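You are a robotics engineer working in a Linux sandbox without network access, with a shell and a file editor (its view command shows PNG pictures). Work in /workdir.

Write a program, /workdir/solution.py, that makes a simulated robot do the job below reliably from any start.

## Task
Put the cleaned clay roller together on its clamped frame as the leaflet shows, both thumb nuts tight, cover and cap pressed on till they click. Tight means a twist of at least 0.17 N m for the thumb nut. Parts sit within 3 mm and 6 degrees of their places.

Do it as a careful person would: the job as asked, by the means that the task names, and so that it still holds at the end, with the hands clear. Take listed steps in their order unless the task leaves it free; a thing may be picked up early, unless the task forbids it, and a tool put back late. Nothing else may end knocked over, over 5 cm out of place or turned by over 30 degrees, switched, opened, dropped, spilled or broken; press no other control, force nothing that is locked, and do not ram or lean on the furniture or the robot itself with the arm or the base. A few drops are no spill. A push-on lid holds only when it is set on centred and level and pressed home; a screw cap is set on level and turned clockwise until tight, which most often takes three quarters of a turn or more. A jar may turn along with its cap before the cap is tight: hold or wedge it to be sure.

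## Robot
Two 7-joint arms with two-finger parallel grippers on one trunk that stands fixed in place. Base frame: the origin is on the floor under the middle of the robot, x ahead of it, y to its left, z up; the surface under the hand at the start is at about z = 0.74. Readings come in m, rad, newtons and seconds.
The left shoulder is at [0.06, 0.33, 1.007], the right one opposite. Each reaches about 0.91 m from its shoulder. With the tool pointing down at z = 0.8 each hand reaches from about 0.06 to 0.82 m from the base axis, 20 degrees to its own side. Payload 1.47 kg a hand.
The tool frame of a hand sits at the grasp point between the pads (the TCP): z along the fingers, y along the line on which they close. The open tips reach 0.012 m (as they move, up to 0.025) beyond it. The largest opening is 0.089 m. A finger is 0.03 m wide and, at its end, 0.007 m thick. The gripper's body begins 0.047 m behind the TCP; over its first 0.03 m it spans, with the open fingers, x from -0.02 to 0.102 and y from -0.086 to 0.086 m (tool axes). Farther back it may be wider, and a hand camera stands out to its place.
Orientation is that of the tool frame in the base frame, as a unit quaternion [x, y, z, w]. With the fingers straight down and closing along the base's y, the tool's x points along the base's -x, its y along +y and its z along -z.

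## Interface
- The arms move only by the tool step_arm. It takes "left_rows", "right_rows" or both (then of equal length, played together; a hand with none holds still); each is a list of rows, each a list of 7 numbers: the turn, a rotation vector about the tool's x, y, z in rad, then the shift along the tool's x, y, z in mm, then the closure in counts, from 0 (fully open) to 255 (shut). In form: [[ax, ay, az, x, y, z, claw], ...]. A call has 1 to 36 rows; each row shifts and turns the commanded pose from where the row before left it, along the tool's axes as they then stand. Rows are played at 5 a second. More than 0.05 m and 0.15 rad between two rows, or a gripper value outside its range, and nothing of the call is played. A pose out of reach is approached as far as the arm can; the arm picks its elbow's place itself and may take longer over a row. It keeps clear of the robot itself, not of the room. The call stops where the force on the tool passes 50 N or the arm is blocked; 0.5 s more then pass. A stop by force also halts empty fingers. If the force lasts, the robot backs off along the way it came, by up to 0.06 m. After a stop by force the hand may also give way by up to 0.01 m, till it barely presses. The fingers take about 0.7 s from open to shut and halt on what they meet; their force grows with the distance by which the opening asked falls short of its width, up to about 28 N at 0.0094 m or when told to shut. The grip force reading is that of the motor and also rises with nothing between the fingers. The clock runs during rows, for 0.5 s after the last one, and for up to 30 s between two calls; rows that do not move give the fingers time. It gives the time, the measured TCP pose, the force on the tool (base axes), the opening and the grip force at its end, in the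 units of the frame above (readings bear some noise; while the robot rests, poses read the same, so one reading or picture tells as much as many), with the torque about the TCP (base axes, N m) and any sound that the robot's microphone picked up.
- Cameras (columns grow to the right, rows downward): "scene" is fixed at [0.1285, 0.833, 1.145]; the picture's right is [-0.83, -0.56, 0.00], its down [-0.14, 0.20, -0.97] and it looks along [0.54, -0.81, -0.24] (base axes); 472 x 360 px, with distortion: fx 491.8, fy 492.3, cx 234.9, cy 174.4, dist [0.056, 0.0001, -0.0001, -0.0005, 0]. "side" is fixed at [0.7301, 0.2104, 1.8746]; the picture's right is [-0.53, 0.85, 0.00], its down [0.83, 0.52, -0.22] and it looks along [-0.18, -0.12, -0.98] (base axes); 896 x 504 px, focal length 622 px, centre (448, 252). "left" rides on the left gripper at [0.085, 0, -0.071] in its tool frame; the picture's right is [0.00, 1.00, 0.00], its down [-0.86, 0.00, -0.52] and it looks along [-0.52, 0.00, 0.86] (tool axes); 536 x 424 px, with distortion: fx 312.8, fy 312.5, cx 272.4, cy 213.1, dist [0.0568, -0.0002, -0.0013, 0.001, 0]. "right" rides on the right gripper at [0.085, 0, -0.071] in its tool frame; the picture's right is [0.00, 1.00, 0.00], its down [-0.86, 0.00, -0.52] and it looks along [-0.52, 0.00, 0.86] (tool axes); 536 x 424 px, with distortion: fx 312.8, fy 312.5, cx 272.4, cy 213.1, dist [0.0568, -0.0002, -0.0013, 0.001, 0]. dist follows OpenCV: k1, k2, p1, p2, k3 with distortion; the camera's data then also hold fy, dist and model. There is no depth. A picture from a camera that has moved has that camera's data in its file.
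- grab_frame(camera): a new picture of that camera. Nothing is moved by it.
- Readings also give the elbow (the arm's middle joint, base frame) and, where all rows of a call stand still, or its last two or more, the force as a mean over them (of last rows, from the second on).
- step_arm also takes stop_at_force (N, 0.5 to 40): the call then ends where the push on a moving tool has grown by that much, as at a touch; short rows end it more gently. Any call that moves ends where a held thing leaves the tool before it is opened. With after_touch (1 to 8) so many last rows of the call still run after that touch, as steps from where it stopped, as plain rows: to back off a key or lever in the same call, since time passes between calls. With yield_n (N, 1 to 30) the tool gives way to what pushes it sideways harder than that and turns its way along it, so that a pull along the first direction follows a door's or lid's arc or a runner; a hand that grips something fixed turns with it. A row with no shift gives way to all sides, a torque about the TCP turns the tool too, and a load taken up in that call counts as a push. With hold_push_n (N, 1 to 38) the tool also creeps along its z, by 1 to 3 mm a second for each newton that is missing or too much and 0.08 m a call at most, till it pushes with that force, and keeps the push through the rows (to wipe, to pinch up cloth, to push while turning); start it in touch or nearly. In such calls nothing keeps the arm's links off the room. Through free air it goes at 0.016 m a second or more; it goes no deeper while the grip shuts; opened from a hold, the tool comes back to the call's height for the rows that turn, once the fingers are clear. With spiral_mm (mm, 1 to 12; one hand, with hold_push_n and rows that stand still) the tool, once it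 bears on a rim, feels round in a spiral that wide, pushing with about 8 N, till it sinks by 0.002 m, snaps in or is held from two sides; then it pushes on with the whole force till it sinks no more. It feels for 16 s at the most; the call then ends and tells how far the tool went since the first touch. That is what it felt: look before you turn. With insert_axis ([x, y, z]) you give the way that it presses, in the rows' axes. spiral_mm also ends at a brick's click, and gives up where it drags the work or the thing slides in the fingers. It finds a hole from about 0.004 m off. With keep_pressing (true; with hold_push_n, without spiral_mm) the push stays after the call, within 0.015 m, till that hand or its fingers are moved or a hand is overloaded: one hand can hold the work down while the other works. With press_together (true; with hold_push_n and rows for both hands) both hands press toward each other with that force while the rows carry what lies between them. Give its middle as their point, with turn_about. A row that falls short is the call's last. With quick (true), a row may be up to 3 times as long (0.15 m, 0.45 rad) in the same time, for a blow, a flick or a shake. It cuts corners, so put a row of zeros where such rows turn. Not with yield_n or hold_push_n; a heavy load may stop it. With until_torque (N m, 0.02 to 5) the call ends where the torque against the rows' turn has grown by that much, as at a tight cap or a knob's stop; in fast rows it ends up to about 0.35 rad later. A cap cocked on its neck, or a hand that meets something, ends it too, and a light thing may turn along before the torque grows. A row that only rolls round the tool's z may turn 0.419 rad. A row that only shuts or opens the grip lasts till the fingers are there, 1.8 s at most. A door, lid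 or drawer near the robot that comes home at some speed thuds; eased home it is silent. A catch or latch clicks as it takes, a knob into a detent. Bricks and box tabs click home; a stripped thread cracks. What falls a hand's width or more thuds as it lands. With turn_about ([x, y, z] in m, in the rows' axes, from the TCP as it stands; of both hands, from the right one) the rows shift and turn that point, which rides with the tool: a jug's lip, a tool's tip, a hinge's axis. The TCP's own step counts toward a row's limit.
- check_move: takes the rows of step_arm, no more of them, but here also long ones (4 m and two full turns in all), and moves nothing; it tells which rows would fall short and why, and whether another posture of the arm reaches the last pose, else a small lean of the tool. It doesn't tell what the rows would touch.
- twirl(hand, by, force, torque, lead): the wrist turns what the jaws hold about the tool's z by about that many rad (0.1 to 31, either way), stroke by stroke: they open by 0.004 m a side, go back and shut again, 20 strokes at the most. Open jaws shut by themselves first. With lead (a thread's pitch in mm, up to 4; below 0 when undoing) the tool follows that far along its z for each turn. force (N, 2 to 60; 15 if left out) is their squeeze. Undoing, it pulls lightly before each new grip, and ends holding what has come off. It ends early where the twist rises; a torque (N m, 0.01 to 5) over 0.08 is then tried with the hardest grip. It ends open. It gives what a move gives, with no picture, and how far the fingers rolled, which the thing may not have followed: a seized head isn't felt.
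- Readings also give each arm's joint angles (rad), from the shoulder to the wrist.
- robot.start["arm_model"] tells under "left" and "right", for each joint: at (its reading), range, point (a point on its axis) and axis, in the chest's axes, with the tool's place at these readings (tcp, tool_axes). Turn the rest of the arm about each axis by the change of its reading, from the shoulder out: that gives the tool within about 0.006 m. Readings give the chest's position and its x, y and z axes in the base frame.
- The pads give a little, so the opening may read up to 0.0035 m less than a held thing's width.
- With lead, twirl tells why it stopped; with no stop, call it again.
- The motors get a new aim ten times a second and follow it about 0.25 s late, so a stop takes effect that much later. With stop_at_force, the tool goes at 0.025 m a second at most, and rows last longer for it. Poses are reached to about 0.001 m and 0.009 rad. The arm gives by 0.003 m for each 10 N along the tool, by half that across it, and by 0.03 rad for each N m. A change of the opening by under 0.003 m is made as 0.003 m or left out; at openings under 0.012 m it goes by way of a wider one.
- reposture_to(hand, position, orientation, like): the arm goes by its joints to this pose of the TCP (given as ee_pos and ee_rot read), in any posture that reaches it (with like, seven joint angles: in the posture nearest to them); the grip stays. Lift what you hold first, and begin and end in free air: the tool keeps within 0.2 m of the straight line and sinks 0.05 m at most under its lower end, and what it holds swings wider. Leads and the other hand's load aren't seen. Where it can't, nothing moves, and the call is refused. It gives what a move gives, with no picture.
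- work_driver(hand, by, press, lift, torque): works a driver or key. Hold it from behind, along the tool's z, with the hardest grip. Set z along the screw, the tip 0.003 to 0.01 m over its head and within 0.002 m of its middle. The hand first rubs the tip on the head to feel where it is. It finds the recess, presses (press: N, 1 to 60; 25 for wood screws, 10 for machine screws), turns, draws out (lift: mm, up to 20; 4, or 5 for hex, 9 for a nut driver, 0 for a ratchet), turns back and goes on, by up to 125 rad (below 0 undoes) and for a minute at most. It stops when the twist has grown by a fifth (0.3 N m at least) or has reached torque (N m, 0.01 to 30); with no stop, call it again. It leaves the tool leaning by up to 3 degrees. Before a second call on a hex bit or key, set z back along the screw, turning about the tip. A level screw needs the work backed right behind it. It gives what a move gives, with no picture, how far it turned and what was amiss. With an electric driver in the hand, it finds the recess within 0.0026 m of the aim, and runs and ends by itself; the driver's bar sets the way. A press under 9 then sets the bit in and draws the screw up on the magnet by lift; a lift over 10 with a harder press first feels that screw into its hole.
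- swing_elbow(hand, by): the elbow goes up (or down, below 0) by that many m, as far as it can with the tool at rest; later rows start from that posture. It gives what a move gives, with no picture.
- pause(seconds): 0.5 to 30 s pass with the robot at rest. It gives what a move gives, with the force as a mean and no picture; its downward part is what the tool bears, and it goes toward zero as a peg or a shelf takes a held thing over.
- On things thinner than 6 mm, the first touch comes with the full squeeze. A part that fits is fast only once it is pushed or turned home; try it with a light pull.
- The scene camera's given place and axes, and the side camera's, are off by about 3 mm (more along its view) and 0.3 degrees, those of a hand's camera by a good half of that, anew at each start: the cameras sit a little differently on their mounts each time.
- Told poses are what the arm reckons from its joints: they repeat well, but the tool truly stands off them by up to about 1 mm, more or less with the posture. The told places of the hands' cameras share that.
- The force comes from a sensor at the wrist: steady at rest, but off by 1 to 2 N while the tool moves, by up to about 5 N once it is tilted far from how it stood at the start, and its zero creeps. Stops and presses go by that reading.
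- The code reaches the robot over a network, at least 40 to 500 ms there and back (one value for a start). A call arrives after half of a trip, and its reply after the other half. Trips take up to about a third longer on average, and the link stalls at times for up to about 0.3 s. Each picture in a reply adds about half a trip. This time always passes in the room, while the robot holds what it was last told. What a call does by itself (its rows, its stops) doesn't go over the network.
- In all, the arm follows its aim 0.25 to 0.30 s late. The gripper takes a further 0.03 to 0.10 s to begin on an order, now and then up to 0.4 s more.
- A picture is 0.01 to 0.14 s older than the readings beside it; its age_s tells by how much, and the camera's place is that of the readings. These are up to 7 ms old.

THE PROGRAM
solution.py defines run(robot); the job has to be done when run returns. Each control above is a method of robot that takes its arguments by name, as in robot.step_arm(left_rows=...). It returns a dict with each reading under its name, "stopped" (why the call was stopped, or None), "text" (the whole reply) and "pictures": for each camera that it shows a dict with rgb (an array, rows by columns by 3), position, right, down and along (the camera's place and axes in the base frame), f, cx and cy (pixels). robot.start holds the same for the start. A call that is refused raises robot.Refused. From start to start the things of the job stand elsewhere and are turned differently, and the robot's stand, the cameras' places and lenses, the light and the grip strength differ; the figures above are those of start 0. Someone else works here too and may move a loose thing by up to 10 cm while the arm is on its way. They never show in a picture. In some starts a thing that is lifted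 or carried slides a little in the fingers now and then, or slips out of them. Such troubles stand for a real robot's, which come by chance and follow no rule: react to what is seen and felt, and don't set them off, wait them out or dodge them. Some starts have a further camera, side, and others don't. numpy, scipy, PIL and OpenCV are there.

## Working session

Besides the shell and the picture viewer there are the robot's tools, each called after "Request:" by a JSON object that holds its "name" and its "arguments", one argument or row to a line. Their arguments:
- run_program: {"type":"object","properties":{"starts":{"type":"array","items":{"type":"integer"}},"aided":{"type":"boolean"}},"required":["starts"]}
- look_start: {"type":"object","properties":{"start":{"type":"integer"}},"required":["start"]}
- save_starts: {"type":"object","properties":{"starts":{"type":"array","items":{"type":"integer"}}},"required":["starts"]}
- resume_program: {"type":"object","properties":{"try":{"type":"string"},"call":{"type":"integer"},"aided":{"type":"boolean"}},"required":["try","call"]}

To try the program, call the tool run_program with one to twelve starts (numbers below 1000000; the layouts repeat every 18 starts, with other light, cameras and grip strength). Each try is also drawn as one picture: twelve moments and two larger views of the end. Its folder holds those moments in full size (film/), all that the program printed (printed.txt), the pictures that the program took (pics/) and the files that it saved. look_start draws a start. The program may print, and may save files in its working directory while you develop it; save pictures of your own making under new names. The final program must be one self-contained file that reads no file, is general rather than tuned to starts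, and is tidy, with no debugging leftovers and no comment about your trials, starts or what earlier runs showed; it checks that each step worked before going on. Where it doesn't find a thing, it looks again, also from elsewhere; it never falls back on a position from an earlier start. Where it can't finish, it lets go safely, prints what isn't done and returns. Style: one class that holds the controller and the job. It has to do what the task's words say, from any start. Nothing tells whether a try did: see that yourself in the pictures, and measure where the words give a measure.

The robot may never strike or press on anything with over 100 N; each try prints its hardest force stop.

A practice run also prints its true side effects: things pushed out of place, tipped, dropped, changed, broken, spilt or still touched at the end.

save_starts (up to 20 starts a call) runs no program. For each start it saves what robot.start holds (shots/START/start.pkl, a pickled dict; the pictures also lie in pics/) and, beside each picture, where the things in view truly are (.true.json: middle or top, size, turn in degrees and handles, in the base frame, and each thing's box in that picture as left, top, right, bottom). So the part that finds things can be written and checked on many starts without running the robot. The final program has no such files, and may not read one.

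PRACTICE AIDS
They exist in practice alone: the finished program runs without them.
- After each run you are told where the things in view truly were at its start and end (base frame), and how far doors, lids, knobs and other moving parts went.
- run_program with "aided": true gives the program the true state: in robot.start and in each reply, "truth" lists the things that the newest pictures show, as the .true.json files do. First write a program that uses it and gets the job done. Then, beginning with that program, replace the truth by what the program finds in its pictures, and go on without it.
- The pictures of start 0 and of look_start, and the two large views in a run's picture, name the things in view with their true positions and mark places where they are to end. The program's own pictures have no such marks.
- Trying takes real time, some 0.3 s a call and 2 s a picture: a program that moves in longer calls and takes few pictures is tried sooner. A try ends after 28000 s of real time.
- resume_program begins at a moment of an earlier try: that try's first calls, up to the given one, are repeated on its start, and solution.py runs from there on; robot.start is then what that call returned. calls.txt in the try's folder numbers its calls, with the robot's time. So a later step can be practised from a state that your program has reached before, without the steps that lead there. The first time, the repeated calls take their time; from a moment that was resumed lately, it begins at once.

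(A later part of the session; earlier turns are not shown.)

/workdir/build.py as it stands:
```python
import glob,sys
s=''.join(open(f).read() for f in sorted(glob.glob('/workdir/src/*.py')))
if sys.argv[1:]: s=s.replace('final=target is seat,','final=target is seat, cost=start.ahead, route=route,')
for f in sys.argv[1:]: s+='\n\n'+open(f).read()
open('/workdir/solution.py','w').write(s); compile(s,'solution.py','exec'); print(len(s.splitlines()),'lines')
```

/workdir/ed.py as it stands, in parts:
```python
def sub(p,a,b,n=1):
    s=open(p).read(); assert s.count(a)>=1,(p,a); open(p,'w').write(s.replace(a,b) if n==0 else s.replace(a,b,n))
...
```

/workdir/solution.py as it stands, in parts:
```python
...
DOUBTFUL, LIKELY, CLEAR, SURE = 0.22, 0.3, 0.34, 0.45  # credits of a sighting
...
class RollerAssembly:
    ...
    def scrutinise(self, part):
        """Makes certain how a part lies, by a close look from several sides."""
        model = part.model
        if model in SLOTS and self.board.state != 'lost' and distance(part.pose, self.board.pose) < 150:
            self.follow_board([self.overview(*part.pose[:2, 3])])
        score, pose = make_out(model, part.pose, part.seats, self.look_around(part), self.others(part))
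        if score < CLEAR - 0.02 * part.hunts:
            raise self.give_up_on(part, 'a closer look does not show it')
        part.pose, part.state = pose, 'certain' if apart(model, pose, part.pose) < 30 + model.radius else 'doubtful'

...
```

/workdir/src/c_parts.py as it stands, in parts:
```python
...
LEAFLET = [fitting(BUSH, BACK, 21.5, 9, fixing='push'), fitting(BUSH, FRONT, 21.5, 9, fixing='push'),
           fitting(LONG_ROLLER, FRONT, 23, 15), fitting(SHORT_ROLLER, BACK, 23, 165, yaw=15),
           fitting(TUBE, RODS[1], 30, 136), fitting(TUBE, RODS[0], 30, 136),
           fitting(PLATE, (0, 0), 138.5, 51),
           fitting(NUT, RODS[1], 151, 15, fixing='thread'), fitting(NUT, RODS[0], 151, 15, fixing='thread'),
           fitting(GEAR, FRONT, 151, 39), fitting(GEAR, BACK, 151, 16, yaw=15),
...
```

```bash
cd /workdir; export OMP_NUM_THREADS=1 PYTHONPATH=.:$PYTHONPATH; python3 -c "
from dev import *
for s in LEAFLET: print(s.model.name, round(s.model.radius,1), len(s.model.stances))
"; cat src/c_parts.py; cat ed.py
```

```text
bush 16.0 4
bush 16.0 4
long roller 84.9 1
short roller 73.7 1
spacer tube 55.4 2
spacer tube 55.4 2
side plate 83.0 1
thumb nut 18.9 4
thumb nut 18.9 4
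gear 21.7 3
gear 21.7 3
cover 37.5 6
crank 43.2 3
cap 15.1 3


# ---------------------------------------------------------------- the parts

TABLE = 740.0
FRONT, BACK = (51.1, -12.5), (51.1, 12.5)
RODS = (-58.2, -13.0), (-4.1, 13.0)
SQUARE = oblong(1, 1)


def cheek_outline():
    wide, narrow = oblong(152, 65.7, 7), oblong(152, 53.6, 7)
    taper = np.array([(28.6, 32.85), (15.8, 26.8)])
    return np.concatenate([wide[:7], taper, narrow[7:21], taper[::-1] * (1, -1), wide[21:]])


def teeth_outline():
    tooth = np.array([(9.7, -1.5), (14.3, -0.6), (14.3, 0.6), (9.7, 1.5)])
    return np.concatenate([tooth @ turn(Z, 30 * k)[:2, :2].T for k in range(12)])


def hole(radius, bottom, top, at=(0, 0)):
    return turned([(radius, bottom), (radius, top)], None, at)


def band(width, bottom, top, spins=None, at=(0, 0)):
    """A stretch of a part that the pads can hold; spins lists the headings, if not all will do."""
    return Record(width=width, bottom=bottom, top=top, spins=spins, at=at)


def roller(name, length):
    return build([turned([(3.5, 0), (5, 2), (5, 15), (10.4, 15), (11, 15.6), (11, 113.4), (10.4, 114), (5, 114),
                          (5, 125)], 'steel'),
                  solid(SQUARE, [(7, 125), (7, length - 4), (3.6, length)], 'steel')],
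                 name, 'steel', 90, 2.0, stances=[LYING], bands=[band(22, 96, 114), band(22, 52, 84)], weight=2.8)


# A stance is a tilt and the heading of the side that the part is tipped onto.
UPRIGHT, LYING, INVERTED = (0, 0), (90, 0), (180, 0)

FRAME = build([slab(oblong(240, 119.5), 0.3, 11.3, 'wood'), slab(cheek_outline(), 11.3, 29.5, 'green')]
              + [hole(8, 18, 29.5, at) for at in (FRONT, BACK)]
              + [turned([(4, 29.5), (4, 162), (2.5, 165.5)], 'steel', at) for at in RODS]
              + [slab(oblong(34, 20), 11.3, 33.5, 'black', (u, 0)) for u in (-88.5, 88.5)]
              + [solid(ring(6, 30), [(6.1, 33.5), (6.1, 38.2)], 'steel', (u, 0)) for u in (-92, 92)],
              'frame', 'green', 360, 2.5, twins=(0, 180))
BOARD = build([slab(oblong(195, 159.4), 0.3, 20.3, 'wood')], 'parts board', 'wood', 180, 3.5)
SHEET = build([slab(oblong(422, 304), -2, 0, 'paper', (0, 152))], 'leaflet', 'paper', 360, 5.0)
BUSH = build([turned([(7.1, 0), (7.1, 9.4), (9.55, 9.4), (9.55, 17)], 'brass'), hole(5.8, 0, 17)],
             'bush', 'brass', 0, stances=[UPRIGHT, INVERTED, (75, 0), LYING],
             bands=[band(19, 9.4, 17), band(14.2, 0, 9.4)])
ROLLERS = LONG_ROLLER, SHORT_ROLLER = roller('long roller', 167), roller('short roller', 144)
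TUBE = build([turned([(7.8, 0), (7.8, 108.6)], 'black'), hole(4.5, 0, 108.6)], 'spacer tube', 'black', 0, 2.0,
             stances=[UPRIGHT, LYING], bands=[band(15.6, 87, 108.6)])
PLATE = build([slab(cheek_outline(), 0.4, 11.2, 'green')]
              + [hole(5.7, 0.4, 11.2, at) for at in (FRONT, BACK)] + [hole(4.6, 0.4, 11.2, at) for at in RODS],
              'side plate', 'green', 360, 2.0, twins=(0, 180),
              bands=[band(width, 0, 12, (0, 180), (u, 0)) for width, u in ((54, -3), (54, -40), (66, 48))])
NUT = build([turned([(7.7, 0), (7.7, 5.2), (12.1, 5.2), (12.1, 16)], 'brass'), hole(4.9, 0, 16)],
            'thumb nut', 'brass', 0, stances=[UPRIGHT, INVERTED, LYING, (50, 0)], bands=[band(24.5, 5.2, 16)])
GEAR = build([slab(teeth_outline(), 0, 6.3, 'ivory'), turned([(9, 6.3), (9, 15.8)], 'ivory'),
              slab(7.7 * SQUARE, 0, 15.8)], 'gear', 'ivory', 90, twins=(0, 30, 60),
             stances=[UPRIGHT, INVERTED, (119, 0)], bands=[band(18, 7, 16), band(28.4, 0, 6.3)])
COVER = build([slab(oblong(37, 62, 5), 0, 20.6, 'pink'), slab(oblong(33, 58, 3), 0, 18.4),
               hole(5.8, 18.3, 20.6, (0, -12.6))], 'cover', 'pink', 360, twins=(0, 180),
              stances=[UPRIGHT, INVERTED, (90, 90), (90, 270), LYING, (90, 180)],
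              bands=[band(37, 7, 21, (90, 270)), band(62, 7, 21, (0, 180))])
CRANK = build([turned([(9.55, 0), (9.55, 9)], 'steel'), slab(oblong(63, 10), 0, 4.8, 'steel', (31.5, 0)),
               turned([(7.9, 4.8), (8.9, 7.5), (8.9, 38.5), (6, 42.8)], 'brown', (54, 0)), slab(8.2 * SQUARE, 0, 9)],
              'crank', 'brown', 360, stances=[UPRIGHT, LYING, (90, 180)],
              bands=[band(19, 0, 9, (0, 180)), band(17.8, 12, 38, at=(54, 0))])
CAP = build([turned([(8.9, 0), (8.9, 13.7), (6, 16.8)], 'black'), hole(5.5, 0, 14)],
            'cap', 'black', 0, stances=[UPRIGHT, INVERTED, LYING], bands=[band(18, 2, 14)])

# Where parts stand on the parts board, in its axes or in those turned by a half turn.
SLOTS = {LONG_ROLLER: [(64.7, 50, 6)], SHORT_ROLLER: [(-2.2, 50, 6)], TUBE: [(-69.6, 50, 21), (-69.6, -50, 21)],
         BUSH: [(64.7, -50, 10.9), (-2.2, -50, 10.9)]}


def fitting(model, at, height, entry, yaw=0.0, fixing=None):
    """A step of the leaflet: a part's seat on the frame, how far above it the part first engages, and what
    makes it fast. That sets how far the fingers may be skew to the part's axis."""
    return Record(model=model, seat=shift(*at, height) @ turn(Z, yaw), entry=entry, fixing=fixing,
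                  skew={'thread': 0, 'click': 16}.get(fixing, 90))


LEAFLET = [fitting(BUSH, BACK, 21.5, 9, fixing='push'), fitting(BUSH, FRONT, 21.5, 9, fixing='push'),
           fitting(LONG_ROLLER, FRONT, 23, 15), fitting(SHORT_ROLLER, BACK, 23, 165, yaw=15),
           fitting(TUBE, RODS[1], 30, 136), fitting(TUBE, RODS[0], 30, 136),
           fitting(PLATE, (0, 0), 138.5, 51),
           fitting(NUT, RODS[1], 151, 15, fixing='thread'), fitting(NUT, RODS[0], 151, 15, fixing='thread'),
           fitting(GEAR, FRONT, 151, 39), fitting(GEAR, BACK, 151, 16, yaw=15),
           fitting(COVER, (FRONT[0], 0), 151, 39, fixing='click'),
           fitting(CRANK, FRONT, 172, 18),
           fitting(CAP, FRONT, 181, 9, fixing='click')]
UNSCREWED = 8.0  # how far above its seat a thumb nut meets the thread
THREAD_TURNS = 25.0  # a thumb nut that gets tight in fewer radians is not down on the plate
def sub(p,a,b,n=1):
    s=open(p).read(); assert s.count(a)>=1,(p,a); open(p,'w').write(s.replace(a,b) if n==0 else s.replace(a,b,n))
def between(p,a,b,new):
    s=open(p).read(); i=s.index(a); j=s.index(b,i+1) if b else len(s); open(p,'w').write(s[:i]+new+s[j:])
c='src/c_parts.py'; d='src/d_hand.py'; e='src/e_see.py'; f='src/f_find.py'; m='src/m_move.py'; h='src/p_handle.py'; n='src/n_look.py'; o='src/o_plan.py'; q='src/q_job.py'
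```

```bash
cd /workdir; export OMP_NUM_THREADS=1 PYTHONPATH=.:$PYTHONPATH; python3 - <<'P'
from ed import *
sub(n,'''        """Makes certain how a part lies, by a close look from several sides."""''','''        """Makes certain how a part lies, by a close look from several sides. Small parts are more easily
        mistaken, so they have to show more clearly."""''')
sub(n,"if score < CLEAR - 0.02 * part.hunts:","if score < (CLEAR if model.radius < 30 else LIKELY) - 0.02 * part.hunts:")
P
python3 build.py; python3 t_lint.py; wc -l solution.py; diff <(cat final_023.txt) solution.py
```

```text
2021 lines
unused top ['run']
unused methods ['__init__']
unused methods []
unused methods ['__init__']
unused fields set()
unread attrs set()
long []
2021 solution.py
431,433c431,433
< def swing_cost(model, tools):
<     """For all holds, with the tool at these poses, a cost that rises as the part's weight would swing it."""
<     return (model.weight * np.cross(holds(model).levers[:, None], tools[..., 2, :3])[..., 1] / 35) ** 4
---
> def swing_cost(model, levers, tools):
>     """With the tool at these poses, a cost that rises as the part's weight would swing it by these levers."""
>     return (model.weight * np.cross(levers, tools[..., 2, :3])[..., 1] / 35) ** 4
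663a664,669
> def crowd(pixels):
>     """How many of these pixels fall together with each, as they do on edges that are seen end on."""
>     _, owners, counts = np.unique(np.rint(pixels / 1.5) @ (1, 4096), return_inverse=True, return_counts=True)
>     return counts[owners]
> 
> 
672c678
<         slopes, offsets, weights, outlines = [], [], [], []
---
>         slopes, offsets, weights, votes = [], [], [], []
686c692
<             outlines.append(outline)
---
>             votes.append(np.where(outline, 1.0, 0.5) / crowd(pixels))
689c695
<         slopes, offsets, weights, outlines = map(np.concatenate, (slopes, offsets, weights, outlines))
---
>         slopes, offsets, weights, votes = map(np.concatenate, (slopes, offsets, weights, votes))
696,697c702
<         support = np.average(weights * np.exp(-((offsets - slopes @ step) / 1.1) ** 2),
<                              weights=np.where(outlines, 1.0, 0.5))
---
>         support = np.average(weights * np.exp(-((offsets - slopes @ step) / 1.1) ** 2), weights=votes)
823a829,833
> def map_points(z):
>     x, y = (np.indices(MAP_SHAPE) + 0.5) * MAP_CELL + np.reshape(MAP_CORNER, (2, 1, 1))
>     return np.dstack([x, y, np.full(MAP_SHAPE, z)])
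> 
> 
832,833c842,854
< def ledges(others):
<     """Heights over the table at which a thing may stand, each with a map of where it can."""
---
> def vicinity(model, pose, reach):
>     """A map of where the model would be if it had strayed from that pose by no more than the reach."""
>     return np.hypot(*(map_points(0) - apply(pose, model.centre)).T[:2]).T < reach + model.radius
> 
> 
> def table_top(likenesses):
>     """A map of the rectangle that holds all the wide patches which look like the table."""
>     wide = cv2.morphologyEx(np.uint8(likenesses > 0.55), cv2.MORPH_OPEN, np.ones((25, 25)))
>     return cv2.rectangle(np.zeros(MAP_SHAPE, np.uint8), cv2.boundingRect(wide), 1, cv2.FILLED) > 0
> 
> 
> def ledges(others, area):
>     """Heights over the table at which a thing may stand, each with a map of where in that area it can."""
835c856,857
<     return [(level, cv2.dilate(np.uint8(np.abs(heights - level) < 3), np.ones((7, 7))) > 0) for level in LEDGES]
---
>     return [(level, area & (cv2.dilate(np.uint8(np.abs(heights - level) < 3), np.ones((7, 7))) > 0))
>             for level in LEDGES]
851c873
< def open_spots(shot, pixels, z, floors, others, area):
---
> def open_spots(shot, pixels, z, floors, others):
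858,859c880
<     middle, radius = area or (shot.pose[:3, 3], 700)
<     spots = spots[np.hypot(*(spots - middle).T[:2]) < radius]
---
>     spots = spots[np.hypot(*(spots - shot.pose[:3, 3]).T[:2]) < 700]
869c890
< def streaks(model, shot, floors, others, area):
---
> def streaks(model, shot, floors, others):
874c895
<     spots = open_spots(shot, pixels[glint > 0.25], TABLE + 17, floors, others, area)
---
>     spots = open_spots(shot, pixels[glint > 0.25], TABLE + 17, floors, others)
893c914
< def sweep(model, stance, shot, floors, others, area):
---
> def sweep(model, stance, shot, floors, others):
904c925
<     spots = open_spots(shot, pixels, anchor[2], floors, others, area)
---
>     spots = open_spots(shot, pixels, anchor[2], floors, others)
1055,1058c1076,1079
< def locate(model, shots, others, stances, area=None):
<     """The likeliest places of such a thing as (credit, pose) pairs; what is partly out of view counts less.
<     An area (middle, radius) narrows the search."""
<     floors = ledges(others)[:None if model.bands else 1]
---
> def locate(model, shots, others, stances, area):
>     """The likeliest places of such a thing in an area of the map, as (credit, pose) pairs.
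>     What is partly out of view counts less."""
>     floors = ledges(others, area)[:None if model.bands else 1]
1063,1065c1084,1086
<             guesses += (streaks(model, shot, floors, others, area) if model in ROLLERS
<                         else sweep(model, resting(model, stance), shot, floors, others, area))
<         found += [examine(model, pose, shots, others, 13) for _, pose in distinct(model, guesses, 6)]
---
>             guesses += (streaks(model, shot, floors, others) if model in ROLLERS
>                         else sweep(model, resting(model, stance), shot, floors, others))
>         found += [examine(model, pose, shots, others, 13) for _, pose in distinct(model, guesses, 5 + len(shots))]
1091c1112
<     found += locate(model, shots, others, model.stances, (apply(guess, model.centre), 50 + model.radius))
---
>     found += locate(model, shots, others, model.stances, vicinity(model, guess, 50))
1111,1115d1131
< def map_points(z):
<     x, y = (np.indices(MAP_SHAPE) + 0.5) * MAP_CELL + np.reshape(MAP_CORNER, (2, 1, 1))
<     return np.dstack([x, y, np.full(MAP_SHAPE, z)])
< 
< 
1170c1186,1187
<         self.clutter, self.bare = np.zeros((0, 3)), np.zeros(MAP_SHAPE, np.uint8)
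---
>         self.table, self.bare = np.ones(MAP_SHAPE, bool), np.zeros(MAP_SHAPE, bool)  # maps
>         self.clutter = np.zeros((0, 3))  # points on things that have no model
1395c1412
<         Gives the best (credit, pose), which is taken for the thing if it is likely."""
---
>         Gives the best (credit, pose), which is taken for the thing if it convinces."""
1401c1418
<                      else locate(model, shots, others, stances))
---
>                      else locate(model, shots, others, stances, self.table))
1403c1420
<             if best[0] > LIKELY:
---
>             if self.convinces(thing, best[0]):
1408a1426,1430
>     def convinces(thing, score):
>         """Whether a sighting is good enough to stop looking; each false one has raised the bar."""
>         return score > min(LIKELY + 0.04 * len(thing.decoys), SURE)
> 
>     @staticmethod
1466c1488,1489
<         """Makes certain how a part lies, by a close look from several sides."""
---
>         """Makes certain how a part lies, by a close look from several sides. Small parts are more easily
>         mistaken, so they have to show more clearly."""
1471c1494
<         if score < CLEAR - 0.02 * part.hunts:
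---
>         if score < (CLEAR if model.radius < 30 else LIKELY) - 0.02 * part.hunts:
1496c1519
<             if best[0] > LIKELY:
---
>             if self.convinces(thing, best[0]):
1498c1521
<         else:
---
>         if best[0] <= LIKELY:
1513c1536
<         for thing in self.things:
---
>         for thing in 2 * self.things:
1516a1540,1541
>                     if thing.state == 'doubtful':
>                         self.scrutinise(thing)
1520a1546,1547
>         table, paper, wood = material_maps(shots, TABLE + 2, ('table', 'paper', 'wood'))
>         self.table = table_top(table)
1527d1553
<         table, paper, wood = material_maps(shots, TABLE + 2, ('table', 'paper', 'wood'))
1536,1537c1562,1563
<         self.bare = cv2.medianBlur(np.uint8(table > 0.55) | known, 5)
<         inland = cv2.morphologyEx(self.bare, cv2.MORPH_CLOSE, np.ones((41, 41)))
---
>         self.bare = self.table & (cv2.medianBlur(np.uint8(table > 0.55) | known, 5) > 0)
>         inland = cv2.morphologyEx(np.uint8(self.bare), cv2.MORPH_CLOSE, np.ones((41, 41)))
1548d1573
<         nearby = functools.cache(lambda: cloud[np.linalg.norm(cloud[:, :2] - pose[:2, 3], axis=1) < 330])
1557a1583,1591
>         def rough_costs():
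>             tools = pose @ ways.grasps
>             costs = np.full((2, *tools.shape[:2]), np.inf)
>             for opening in set(openings):
>                 chosen = ((openings == opening) & (ways.skews <= (step.skew if step else 360)))[:, None]
>                 chosen = chosen & (tilt_cost(tools) < np.inf)
>                 costs[:, chosen] = arm_costs(tools[chosen]) + crowding(table_room(tools[chosen], opening)) + 0.3
>             return (costs + swing_cost(model, ways.levers[:, None], tools)).min(2) + ways.costs / 2
> 
1559,1562c1593,1597
<             costs = arm_costs(tools[hold]) + own[hold]
<             for tool, column in zip(tools[hold], costs.T):
<                 gaps = hand_room(tool, openings[hold], nearby(), 1.2) if column.min() < np.inf else None
<                 if gaps is None or hand_room(tool, ways.widths[hold], nearby(), 0.8) is None:
---
>             tools, near = pose @ ways.grasps[hold], cropped(cloud, pose[:3, 3] - 330, pose[:3, 3] + 330)
>             costs = arm_costs(tools) + swing_cost(model, ways.levers[hold], tools) + ways.costs[hold] / 2
>             for tool, column in zip(tools, costs.T):
>                 gaps = hand_room(tool, openings[hold], near, 1.2) if column.min() < np.inf else None
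>                 if gaps is None or hand_room(tool, ways.widths[hold], near, 0.8) is None:
1565c1600
<                     column += [crowding(gaps) if arm_room(shoulder, tool, nearby()) > 15 else np.inf
---
>                     column += [crowding(gaps) if arm_room(shoulder, tool, near) > 15 else np.inf
1569,1575c1604
<         tools = pose @ ways.grasps
<         own, rough = ways.costs[:, None] / 2 + swing_cost(model, tools), np.full((2, *tools.shape[:2]), np.inf)
<         for opening in set(openings):
<             chosen = ((openings == opening) & (ways.skews <= (step.skew if step else 360)))[:, None]
<             chosen = chosen & (tilt_cost(tools) < np.inf)
<             rough[:, chosen] = arm_costs(tools[chosen]) + crowding(table_room(tools[chosen], opening)) + 0.3
<         station = Record(pose=pose, costs=(rough + own).min(2), grasps={}, work_out=work_out, toll=0, ahead=0)
---
>         station = Record(pose=pose, costs=rough_costs(), grasps={}, work_out=work_out, toll=0, ahead=0)
1687c1716
<         area = apply(expected, model.centre), 110 + model.radius
---
>         area = self.table & vicinity(model, expected, 110)
```

```bash
cd /workdir; cp solution.py final_025.txt; rm -rf src_bak025; cp -r src src_bak025; df -h /workdir | tail -1
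```

```text
/dev/vda        252G  9.3G   72G  12% /
```

Request:
{"name": "run_program", "arguments": {
  "starts": [409,410,411,412,413,414,415,416,417]
}}

```text
start 409: the program ran to its end; ended at 1149 s after 427 calls; force stops 0; side effects: none; picture: runs/025_start409/film.png
truly, at the start (base frame, m): roller bush middle [0.429, 0.359, 0.748], turned 116.0 degrees; long roller middle [0.65, 0.386, 0.83], turned -64.0 degrees; roller gear middle [0.421, 0.119, 0.748], turned 34.0 degrees; roller bush middle [0.385, 0.379, 0.748], turned 162.0 degrees; short roller middle [0.621, 0.446, 0.818], turned -64.0 degrees; roller gear middle [0.459, -0.024, 0.748], turned -146.0 degrees; spacer tube middle [0.592, 0.506, 0.815], turned -64.0 degrees; spacer tube middle [0.502, 0.463, 0.815], turned -64.0 degrees; roller side plate middle [0.685, -0.192, 0.758], turned 75.0 degrees; roller hand crank middle [0.444, -0.281, 0.761], turned 106.0 degrees; thumb nut middle [0.724, 0.047, 0.748], turned 97.0 degrees; thumb nut middle [0.553, -0.008, 0.748], turned -74.0 degrees; gear cover middle [0.716, 0.149, 0.75], turned 10.0 degrees; shaft cap middle [0.563, -0.064, 0.748], turned -30.0 degrees; roller parts board middle [0.577, 0.422, 0.76], turned -64.0 degrees
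truly, at the end (base frame, m): roller bush middle [0.607, 0.093, 0.769], turned -90.0 degrees; long roller middle [0.583, 0.094, 0.847], turned -91.0 degrees; roller gear middle [0.583, 0.094, 0.899], turned 179.0 degrees; roller bush middle [0.583, 0.094, 0.769], turned -121.0 degrees; short roller middle [0.607, 0.094, 0.835], turned -75.0 degrees; spacer tube middle [0.582, 0.202, 0.824], turned -76.0 degrees; spacer tube middle [0.608, 0.148, 0.824], turned -1.0 degrees; roller side plate middle [0.595, 0.144, 0.885], turned -90.0 degrees; roller hand crank middle [0.582, 0.067, 0.933], turned -91.0 degrees; thumb nut middle [0.608, 0.148, 0.899], turned -116.0 degrees; thumb nut middle [0.582, 0.202, 0.899], turned 63.0 degrees; gear cover middle [0.595, 0.093, 0.901], turned -90.0 degrees; shaft cap middle [0.583, 0.094, 0.93], turned 60.0 degrees; wrapped clay bar middle [0.485, -0.56, 0.749], turned -82.0 degrees; pink mailer left inner wall middle [0.5, -0.672, 0.741], turned to 0.0 degrees (shut 90.0, open 0.0); pink mailer left wall top middle [0.5, -0.704, 0.741], turned to 0.0 degrees (shut 90.0, open 0.0)
truly, parts that move: pink mailer left inner wall turns from 90 (shut) to 0 (open) degrees: 0 at the start, 0 to 0 on the way, 0 at the end; pink mailer left wall top turns from 90 (shut) to 0 (open) degrees: 0 at the start, 0 to 0 on the way, 0 at the end
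The clay roller is put together.

start 410: the program ran to its end; ended at 1216 s after 438 calls; force stops 0; side effects: none; picture: runs/025_start410/film.png
truly, at the start (base frame, m): roller bush middle [0.457, 0.343, 0.748], turned 57.0 degrees; long roller middle [0.752, 0.29, 0.83], turned -82.0 degrees; roller gear middle [0.536, -0.095, 0.748], turned -179.0 degrees; roller bush middle [0.699, 0.014, 0.76], turned -147.0 degrees; short roller middle [0.743, 0.357, 0.818], turned -82.0 degrees; roller gear middle [0.425, -0.045, 0.748], turned 66.0 degrees; spacer tube middle [0.733, 0.423, 0.815], turned -82.0 degrees; spacer tube middle [0.634, 0.408, 0.815], turned -82.0 degrees; roller side plate middle [0.548, -0.29, 0.746], turned 152.0 degrees; roller hand crank middle [0.472, 0.033, 0.761], turned -167.0 degrees; thumb nut middle [0.548, 0.07, 0.748], turned 69.0 degrees; thumb nut middle [0.485, 0.215, 0.748], turned 69.0 degrees; gear cover middle [0.732, -0.08, 0.75], turned -37.0 degrees; shaft cap middle [0.486, 0.118, 0.748], turned -7.0 degrees; roller parts board middle [0.694, 0.347, 0.76], turned -82.0 degrees
truly, at the end (base frame, m): roller bush middle [0.633, 0.043, 0.769], turned 12.0 degrees; long roller middle [0.633, 0.044, 0.847], turned 91.0 degrees; roller gear middle [0.633, 0.043, 0.899], turned -89.0 degrees; roller bush middle [0.658, 0.043, 0.769], turned -119.0 degrees; short roller middle [0.658, 0.043, 0.835], turned -77.0 degrees; roller gear middle [0.658, 0.043, 0.899], turned 103.0 degrees; spacer tube middle [0.632, 0.152, 0.824], turned -45.0 degrees; spacer tube middle [0.658, 0.098, 0.824], turned -59.0 degrees; roller side plate middle [0.646, 0.094, 0.885], turned -90.0 degrees; roller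 hand crank middle [0.633, 0.017, 0.933], turned -90.0 degrees; thumb nut middle [0.658, 0.098, 0.899], turned 179.0 degrees; thumb nut middle [0.632, 0.152, 0.899], turned 28.0 degrees; gear cover middle [0.646, 0.043, 0.901], turned -90.0 degrees; shaft cap middle [0.633, 0.043, 0.93], turned -66.0 degrees; wrapped clay bar middle [0.535, -0.61, 0.749], turned -82.0 degrees; pink mailer left inner wall middle [0.55, -0.722, 0.741], turned to 0.0 degrees (shut 90.0, open 0.0)
truly, parts that move: pink mailer left inner wall turns from 90 (shut) to 0 (open) degrees: 0 at the start, 0 to 0 on the way, 0 at the end
The clay roller is put together.

start 411: the program ran to its end; ended at 1696 s after 625 calls; force stops 0; side effects: none; picture: runs/025_start411/film.png
truly, at the start (base frame, m): roller bush middle [0.466, 0.153, 0.748], turned -113.0 degrees; long roller middle [0.63, 0.173, 0.83], turned -88.0 degrees; roller gear middle [0.471, -0.326, 0.748], turned 127.0 degrees; roller bush middle [0.635, 0.0, 0.76], turned -6.0 degrees; short roller middle [0.628, 0.24, 0.818], turned -88.0 degrees; roller gear middle [0.467, -0.137, 0.748], turned 91.0 degrees; spacer tube middle [0.626, 0.307, 0.815], turned -88.0 degrees; spacer tube middle [0.526, 0.304, 0.815], turned -88.0 degrees; roller side plate middle [0.766, -0.391, 0.746], turned 83.0 degrees; roller hand crank middle [0.482, -0.024, 0.761], turned 96.0 degrees; thumb nut middle [0.459, -0.201, 0.748], turned -27.0 degrees; thumb nut middle [0.732, -0.034, 0.748], turned -150.0 degrees; gear cover middle [0.591, -0.214, 0.75], turned -169.0 degrees; shaft cap middle [0.632, -0.485, 0.748], turned 85.0 degrees; roller parts board middle [0.578, 0.236, 0.76], turned -88.0 degrees
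truly, at the end (base frame, m): roller bush middle [0.582, -0.107, 0.77], turned -155.0 degrees; long roller middle [0.582, -0.107, 0.847], turned 91.0 degrees; roller gear middle [0.608, -0.107, 0.899], turned 105.0 degrees; roller bush middle [0.608, -0.107, 0.769], turned -62.0 degrees; short roller middle [0.607, -0.107, 0.835], turned -77.0 degrees; roller gear middle [0.583, -0.107, 0.899], turned -179.0 degrees; spacer tube middle [0.608, -0.052, 0.824], turned 165.0 degrees; spacer tube middle [0.582, 0.002, 0.824], turned -135.0 degrees; roller side plate middle [0.595, -0.056, 0.885], turned -90.0 degrees; roller hand crank middle [0.583, -0.134, 0.933], turned -91.0 degrees; thumb nut middle [0.582, 0.002, 0.899], turned 81.0 degrees; thumb nut middle [0.608, -0.052, 0.899], turned -84.0 degrees; gear cover middle [0.595, -0.107, 0.901], turned -90.0 degrees; shaft cap middle [0.583, -0.107, 0.93], turned -139.0 degrees; wrapped clay bar middle [0.485, -0.76, 0.749], turned -82.0 degrees; candle packet middle [0.595, -0.76, 0.749], turned -100.0 degrees
The bush needs another try: it has slipped out.
The cover needs another try: it has slipped out.
The clay roller is put together.

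start 412: the program ran to its end; ended at 1083 s after 429 calls; force stops 0; side effects: none; picture: runs/025_start412/film.png
truly, at the start (base frame, m): roller bush middle [0.536, -0.192, 0.76], turned -109.0 degrees; long roller middle [0.626, 0.044, 0.83], turned -94.0 degrees; roller gear middle [0.4, -0.312, 0.748], turned -28.0 degrees; roller bush middle [0.717, 0.033, 0.748], turned 129.0 degrees; short roller middle [0.631, 0.111, 0.818], turned -94.0 degrees; roller gear middle [0.385, -0.388, 0.748], turned -134.0 degrees; spacer tube middle [0.636, 0.178, 0.815], turned -94.0 degrees; spacer tube middle [0.536, 0.185, 0.815], turned -94.0 degrees; roller side plate middle [0.738, -0.503, 0.754], turned 104.0 degrees; roller hand crank middle [0.413, -0.151, 0.761], turned 111.0 degrees; thumb nut middle [0.465, -0.317, 0.748], turned 100.0 degrees; thumb nut middle [0.738, -0.066, 0.748], turned -33.0 degrees; gear cover middle [0.727, -0.167, 0.75], turned -34.0 degrees; shaft cap middle [0.5, -0.587, 0.748], turned -84.0 degrees; roller parts board middle [0.581, 0.112, 0.76], turned -94.0 degrees
truly, at the end (base frame, m): roller bush middle [0.608, -0.207, 0.769], turned -61.0 degrees; long roller middle [0.582, -0.207, 0.847], turned -90.0 degrees; roller gear middle [0.583, -0.207, 0.899], turned 90.0 degrees; roller bush middle [0.582, -0.207, 0.77], turned -158.0 degrees; short roller middle [0.608, -0.206, 0.835], turned 15.0 degrees; roller gear middle [0.608, -0.207, 0.899], turned -165.0 degrees; spacer tube middle [0.608, -0.152, 0.824], turned -30.0 degrees; spacer tube middle [0.582, -0.098, 0.824], turned 30.0 degrees; roller side plate middle [0.595, -0.156, 0.885], turned -90.0 degrees; roller hand crank middle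 [0.583, -0.233, 0.933], turned -90.0 degrees; thumb nut middle [0.582, -0.098, 0.899], turned 152.0 degrees; thumb nut middle [0.608, -0.152, 0.899], turned 64.0 degrees; gear cover middle [0.595, -0.207, 0.901], turned -90.0 degrees; shaft cap middle [0.582, -0.207, 0.93], turned -68.0 degrees; wrapped clay bar middle [0.485, -0.86, 0.749], turned -82.0 degrees; candle packet middle [0.595, -0.86, 0.749], turned -100.0 degrees
The clay roller is put together.

start 413: the program ran to its end; ended at 1205 s after 479 calls; force stops 0; side effects: none; picture: runs/025_start413/film.png
truly, at the start (base frame, m): roller bush middle [0.461, 0.338, 0.748], turned -149.0 degrees; long roller middle [0.683, 0.341, 0.83], turned -94.0 degrees; roller gear middle [0.745, -0.049, 0.748], turned -33.0 degrees; roller bush middle [0.775, 0.297, 0.748], turned -123.0 degrees; short roller middle [0.687, 0.408, 0.818], turned -94.0 degrees; roller gear middle [0.516, -0.219, 0.748], turned -82.0 degrees; spacer tube middle [0.692, 0.475, 0.815], turned -94.0 degrees; spacer tube middle [0.592, 0.482, 0.815], turned -94.0 degrees; roller side plate middle [0.681, -0.344, 0.746], turned -166.0 degrees; roller hand crank middle [0.547, -0.092, 0.761], turned -11.0 degrees; thumb nut middle [0.557, 0.162, 0.748], turned 56.0 degrees; thumb nut middle [0.457, 0.256, 0.748], turned -99.0 degrees; gear cover middle [0.806, 0.005, 0.75], turned -1.0 degrees; shaft cap middle [0.442, 0.124, 0.748], turned -56.0 degrees; roller parts board middle [0.637, 0.409, 0.76], turned -94.0 degrees
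truly, at the end (base frame, m): roller bush middle [0.633, 0.043, 0.77], turned 138.0 degrees; long roller middle [0.633, 0.043, 0.847], turned -92.0 degrees; roller gear middle [0.632, 0.043, 0.899], turned -91.0 degrees; roller bush middle [0.658, 0.042, 0.769], turned -122.0 degrees; short roller middle [0.657, 0.042, 0.835], turned -75.0 degrees; roller gear middle [0.657, 0.042, 0.899], turned -75.0 degrees; spacer tube middle [0.658, 0.098, 0.824], turned 165.0 degrees; spacer tube middle [0.632, 0.152, 0.824], turned -105.0 degrees; roller side plate middle [0.645, 0.094, 0.885], turned -90.0 degrees; roller hand crank middle [0.631, 0.016, 0.933], turned -92.0 degrees; thumb nut middle [0.658, 0.098, 0.899], turned 153.0 degrees; thumb nut middle [0.632, 0.152, 0.899], turned 115.0 degrees; gear cover middle [0.645, 0.043, 0.901], turned -90.0 degrees; shaft cap middle [0.632, 0.043, 0.93], turned -27.0 degrees; wrapped clay bar middle [0.535, -0.61, 0.749], turned -82.0 degrees; pink mailer left inner wall middle [0.55, -0.722, 0.741], turned to 0.0 degrees (shut 90.0, open 0.0)
truly, parts that move: pink mailer left inner wall turns from 90 (shut) to 0 (open) degrees: 0 at the start, 0 to 0 on the way, 0 at the end
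The side plate needs another try: it has slipped out.
The clay roller is put together.

start 414: the program ran to its end; ended at 1198 s after 428 calls; force stops 0; side effects: none; picture: runs/025_start414/film.png
truly, at the start (base frame, m): roller bush middle [0.552, 0.102, 0.76], turned -6.0 degrees; long roller middle [0.681, 0.303, 0.83], turned -87.0 degrees; roller gear middle [0.441, -0.059, 0.748], turned 142.0 degrees; roller bush middle [0.591, 0.176, 0.748], turned -121.0 degrees; short roller middle [0.677, 0.37, 0.818], turned -87.0 degrees; roller gear middle [0.376, 0.053, 0.748], turned 137.0 degrees; spacer tube middle [0.673, 0.437, 0.815], turned -87.0 degrees; spacer tube middle [0.573, 0.431, 0.815], turned -87.0 degrees; roller side plate middle [0.806, -0.219, 0.746], turned 154.0 degrees; roller hand crank middle [0.637, -0.121, 0.761], turned -136.0 degrees; thumb nut middle [0.516, -0.161, 0.748], turned -40.0 degrees; thumb nut middle [0.693, 0.131, 0.748], turned 160.0 degrees; gear cover middle [0.431, -0.361, 0.75], turned -80.0 degrees; shaft cap middle [0.481, -0.219, 0.748], turned -44.0 degrees; cheek rest middle [0.66, -0.235, 0.746], turned -90.0 degrees; roller parts board middle [0.627, 0.365, 0.76], turned -87.0 degrees
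truly, at the end (base frame, m): roller bush middle [0.607, -0.007, 0.769], turned 116.0 degrees; long roller middle [0.583, -0.007, 0.847], turned -179.0 degrees; roller gear middle [0.583, -0.006, 0.899], turned 90.0 degrees; roller bush middle [0.583, -0.007, 0.77], turned -17.0 degrees; short roller middle [0.607, -0.006, 0.835], turned -78.0 degrees; roller gear middle [0.608, -0.006, 0.899], turned -165.0 degrees; spacer tube middle [0.582, 0.101, 0.824], turned -75.0 degrees; spacer tube middle [0.608, 0.048, 0.824], turned -15.0 degrees; roller side plate middle [0.595, 0.044, 0.885], turned -90.0 degrees; roller hand crank middle [0.584, -0.033, 0.933], turned -89.0 degrees; thumb nut middle [0.582, 0.102, 0.899], turned 35.0 degrees; thumb nut middle [0.608, 0.048, 0.899], turned -179.0 degrees; gear cover middle [0.595, -0.007, 0.901], turned -90.0 degrees; shaft cap middle [0.583, -0.006, 0.93], turned -30.0 degrees; wrapped clay bar middle [0.485, -0.66, 0.749], turned -82.0 degrees; candle packet middle [0.595, -0.66, 0.749], turned -100.0 degrees
The clay roller is put together.

start 415: the program ran to its end; ended at 1286 s after 443 calls; force stops 0; side effects: none; picture: runs/025_start415/film.png
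truly, at the start (base frame, m): roller bush middle [0.558, 0.189, 0.76], turned 47.0 degrees; long roller middle [0.51, 0.315, 0.83], turned -98.0 degrees; roller gear middle [0.664, -0.296, 0.748], turned -167.0 degrees; roller bush middle [0.711, 0.252, 0.748], turned 175.0 degrees; short roller middle [0.519, 0.382, 0.818], turned -98.0 degrees; roller gear middle [0.475, -0.037, 0.748], turned -142.0 degrees; spacer tube middle [0.528, 0.448, 0.815], turned -98.0 degrees; spacer tube middle [0.428, 0.461, 0.815], turned -98.0 degrees; roller side plate middle [0.632, -0.109, 0.753], turned 6.0 degrees; roller hand crank middle [0.452, 0.067, 0.761], turned 175.0 degrees; thumb nut middle [0.407, 0.186, 0.748], turned -160.0 degrees; thumb nut middle [0.492, -0.286, 0.748], turned -178.0 degrees; gear cover middle [0.696, 0.058, 0.75], turned -70.0 degrees; shaft cap middle [0.395, -0.168, 0.748], turned -136.0 degrees; roller parts board middle [0.469, 0.386, 0.76], turned -98.0 degrees; cheek rest middle [0.66, -0.185, 0.746], turned -90.0 degrees
truly, at the end (base frame, m): roller bush middle [0.608, 0.043, 0.769], turned 137.0 degrees; long roller middle [0.583, 0.043, 0.847], turned 0.0 degrees; roller gear middle [0.608, 0.043, 0.899], turned 105.0 degrees; roller bush middle [0.583, 0.043, 0.77], turned -7.0 degrees; short roller middle [0.608, 0.043, 0.835], turned 14.0 degrees; roller gear middle [0.583, 0.043, 0.899], turned 0.0 degrees; spacer tube middle [0.608, 0.098, 0.824], turned 60.0 degrees; spacer tube middle [0.582, 0.152, 0.824], turned 166.0 degrees; roller side plate middle [0.596, 0.094, 0.885], turned -90.0 degrees; roller hand crank middle [0.583, 0.016, 0.933], turned -91.0 degrees; thumb nut middle [0.608, 0.098, 0.899], turned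 129.0 degrees; thumb nut middle [0.582, 0.152, 0.899], turned 110.0 degrees; gear cover middle [0.596, 0.043, 0.901], turned -90.0 degrees; shaft cap middle [0.583, 0.042, 0.93], turned 103.0 degrees; wrapped clay bar middle [0.485, -0.61, 0.749], turned -82.0 degrees; pink mailer left inner wall middle [0.5, -0.722, 0.741], turned to 0.0 degrees (shut 90.0, open 0.0)
truly, parts that move: pink mailer left inner wall turns from 90 (shut) to 0 (open) degrees: 0 at the start, 0 to 0 on the way, 0 at the end
The cover needs another try: it is not where it was seen.
The clay roller is put together.

start 416: the program ran to its end; ended at 1280 s after 508 calls; force stops 0; side effects: none; picture: runs/025_start416/film.png
truly, at the start (base frame, m): roller bush middle [0.751, 0.211, 0.748], turned 45.0 degrees; long roller middle [0.767, 0.358, 0.83], turned -82.0 degrees; roller gear middle [0.698, -0.1, 0.748], turned -26.0 degrees; roller bush middle [0.481, 0.329, 0.748], turned -55.0 degrees; short roller middle [0.757, 0.424, 0.818], turned -82.0 degrees; roller gear middle [0.525, -0.242, 0.748], turned -95.0 degrees; spacer tube middle [0.748, 0.491, 0.815], turned -82.0 degrees; spacer tube middle [0.649, 0.476, 0.815], turned -82.0 degrees; roller side plate middle [0.665, -0.331, 0.746], turned -174.0 degrees; roller hand crank middle [0.5, -0.012, 0.761], turned -47.0 degrees; thumb nut middle [0.492, 0.137, 0.748], turned 80.0 degrees; thumb nut middle [0.566, 0.432, 0.748], turned -72.0 degrees; gear cover middle [0.46, -0.108, 0.75], turned 118.0 degrees; shaft cap middle [0.518, -0.305, 0.748], turned 13.0 degrees
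truly, at the end (base frame, m): roller bush middle [0.658, 0.043, 0.769], turned 149.0 degrees; long roller middle [0.633, 0.043, 0.847], turned -91.0 degrees; roller gear middle [0.633, 0.043, 0.899], turned -91.0 degrees; roller bush middle [0.633, 0.043, 0.769], turned -100.0 degrees; short roller middle [0.658, 0.043, 0.835], turned -77.0 degrees; roller gear middle [0.658, 0.043, 0.899], turned 15.0 degrees; spacer tube middle [0.632, 0.152, 0.824], turned -150.0 degrees; spacer tube middle [0.659, 0.098, 0.824], turned 75.0 degrees; roller side plate middle [0.645, 0.094, 0.885], turned -90.0 degrees; roller hand crank middle [0.632, 0.016, 0.933], turned -92.0 degrees; thumb nut middle [0.658, 0.098, 0.899], turned -170.0 degrees; thumb nut middle [0.632, 0.152, 0.899], turned -25.0 degrees; gear cover middle [0.645, 0.043, 0.901], turned -90.0 degrees; shaft cap middle [0.633, 0.043, 0.93], turned 42.0 degrees; wrapped clay bar middle [0.535, -0.61, 0.749], turned -82.0 degrees; pink mailer left inner wall middle [0.55, -0.722, 0.741], turned to 0.0 degrees (shut 90.0, open 0.0)
truly, parts that move: pink mailer left inner wall turns from 90 (shut) to 0 (open) degrees: 0 at the start, 0 to 0 on the way, 0 at the end
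The crank needs another try: it has slipped out.
The clay roller is put together.

start 417: the program ran to its end; ended at 1186 s after 458 calls; force stops 0; side effects: none; picture: runs/025_start417/film.png
truly, at the start (base frame, m): roller bush middle [0.762, -0.043, 0.748], turned 133.0 degrees; long roller middle [0.632, 0.233, 0.83], turned -60.0 degrees; roller gear middle [0.543, -0.133, 0.748], turned 90.0 degrees; roller bush middle [0.496, -0.042, 0.748], turned -179.0 degrees; short roller middle [0.599, 0.291, 0.818], turned -60.0 degrees; roller gear middle [0.718, -0.177, 0.748], turned 148.0 degrees; spacer tube middle [0.565, 0.349, 0.815], turned -60.0 degrees; spacer tube middle [0.479, 0.3, 0.815], turned -60.0 degrees; roller side plate middle [0.524, -0.364, 0.746], turned 23.0 degrees; roller hand crank middle [0.457, -0.257, 0.761], turned -165.0 degrees; thumb nut middle [0.764, 0.022, 0.748], turned 130.0 degrees; thumb nut middle [0.518, -0.206, 0.748], turned 89.0 degrees; gear cover middle [0.604, -0.264, 0.75], turned -101.0 degrees; shaft cap middle [0.518, 0.045, 0.748], turned -79.0 degrees; roller parts board middle [0.556, 0.264, 0.76], turned -60.0 degrees
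truly, at the end (base frame, m): roller bush middle [0.658, -0.057, 0.77], turned 150.0 degrees; long roller middle [0.633, -0.057, 0.847], turned 90.0 degrees; roller gear middle [0.633, -0.057, 0.899], turned 180.0 degrees; roller bush middle [0.633, -0.057, 0.77], turned 46.0 degrees; short roller middle [0.658, -0.057, 0.835], turned -166.0 degrees; roller gear middle [0.658, -0.057, 0.899], turned -166.0 degrees; spacer tube middle [0.632, 0.052, 0.824], turned 165.0 degrees; spacer tube middle [0.658, -0.002, 0.824], turned 120.0 degrees; roller side plate middle [0.646, -0.006, 0.885], turned -90.0 degrees; roller hand crank middle [0.633, -0.084, 0.933], turned -91.0 degrees; thumb nut middle [0.658, -0.002, 0.899], turned 2.0 degrees; thumb nut middle [0.632, 0.052, 0.899], turned -117.0 degrees; gear cover middle [0.646, -0.057, 0.901], turned -90.0 degrees; shaft cap middle [0.633, -0.057, 0.93], turned -107.0 degrees; wrapped clay bar middle [0.535, -0.71, 0.749], turned -82.0 degrees; candle packet middle [0.645, -0.71, 0.749], turned -100.0 degrees
The side plate needs another try: it is not where it was seen.
The clay roller is put together.
```

View /workdir/runs/025_start409/film.png

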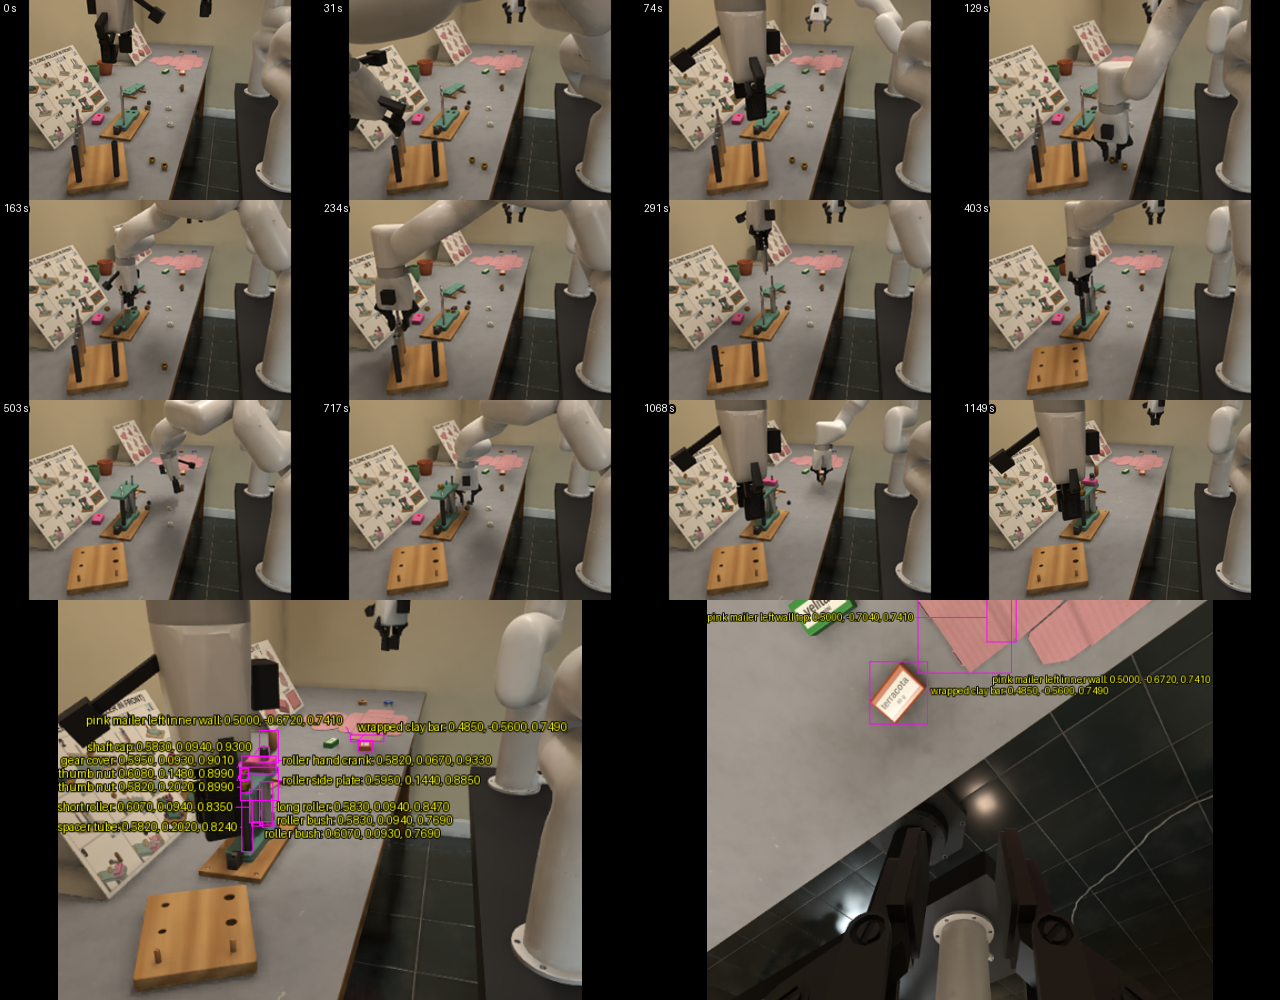

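```bash
cd /workdir; ls runs/025_start409 runs/025_start409/film; ls runs/025_start409/pics | tail -30; cat /tmp/mon.py; tail -5 runs/025_start409/calls.txt | cut -c1-300
```

```text
runs/025_start409:
calls.txt
film
film.png
pics
printed.txt
solution.py

runs/025_start409/film:
00_0s.png
01_31s.png
02_74s.png
03_129s.png
04_163s.png
05_234s.png
06_291s.png
07_403s.png
08_503s.png
09_717s.png
10_1068s.png
11_1149s.png
394_left.json
394_left.png
396_left.json
396_left.png
401_left.json
401_left.png
406_left.json
406_left.png
416_left.json
416_left.png
422_right.json
422_right.png
424_right.json
424_right.png
434_right.json
434_right.png
440_right.json
440_right.png
448_right.json
448_right.png
454_left.json
454_left.png
456_left.json
456_left.png
463_left.json
463_left.png
468_left.json
468_left.png
474_left.json
474_left.png
import sys,glob
from PIL import Image,ImageDraw
run=sys.argv[1]; lo,hi=int(sys.argv[2]),int(sys.argv[3]); W=int(sys.argv[4]) if len(sys.argv)>4 else 6; s=1500//W
fs=[f for f in sorted(glob.glob(f'/workdir/runs/{run}/pics/*.png')) if lo<=int(f.split('/')[-1].split('_')[0])<=hi]
h=int(s*424/536); im=Image.new('RGB',(s*W,h*((len(fs)+W-1)//W)))
for k,f in enumerate(fs):
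    t=Image.open(f).convert('RGB').resize((s,h)); ImageDraw.Draw(t).text((3,3),f.split('/')[-1][:-4],fill=(255,255,0)); im.paste(t,(k%W*s,k//W*h))
im.save('/tmp/mon.png')
423 1140.7 s step_arm
424 1143.2 s step_arm
425 1143.4 s grab_frame
426 1143.7 s check_move
427 1148.9 s step_arm
```

```bash
cd /workdir; python3 /tmp/mon.py 025_start409 350 480 5; sed -n '/def withdraw/,/^    def [a-z]/p' solution.py; cat runs/025_start409/pics/474_left.json | head -c 600
```

```text
    def withdraw(self, hand):
        if distance(self.tool(hand), self.rests[hand]) > 20:
            self.travel(hand, self.rests[hand])
            if abs(self.readings[hand + '_joint angles'][2]) > 0.7:
                self.start_afresh(hand)

    def raise_elbow(self, hand):
{"position": [0.5828, 0.1786, 1.0611], "right": [1.0, 0.0029, 0.0006], "down": [0.0023, -0.8638, 0.5038], "along": [0.0019, -0.5038, -0.8638], "f": 312.8, "cx": 272.4, "cy": 213.1, "fy": 312.5, "dist": [0.0568, -0.0002, -0.0013, 0.001, 0], "model": "radial", "age_s": 0.035}
```

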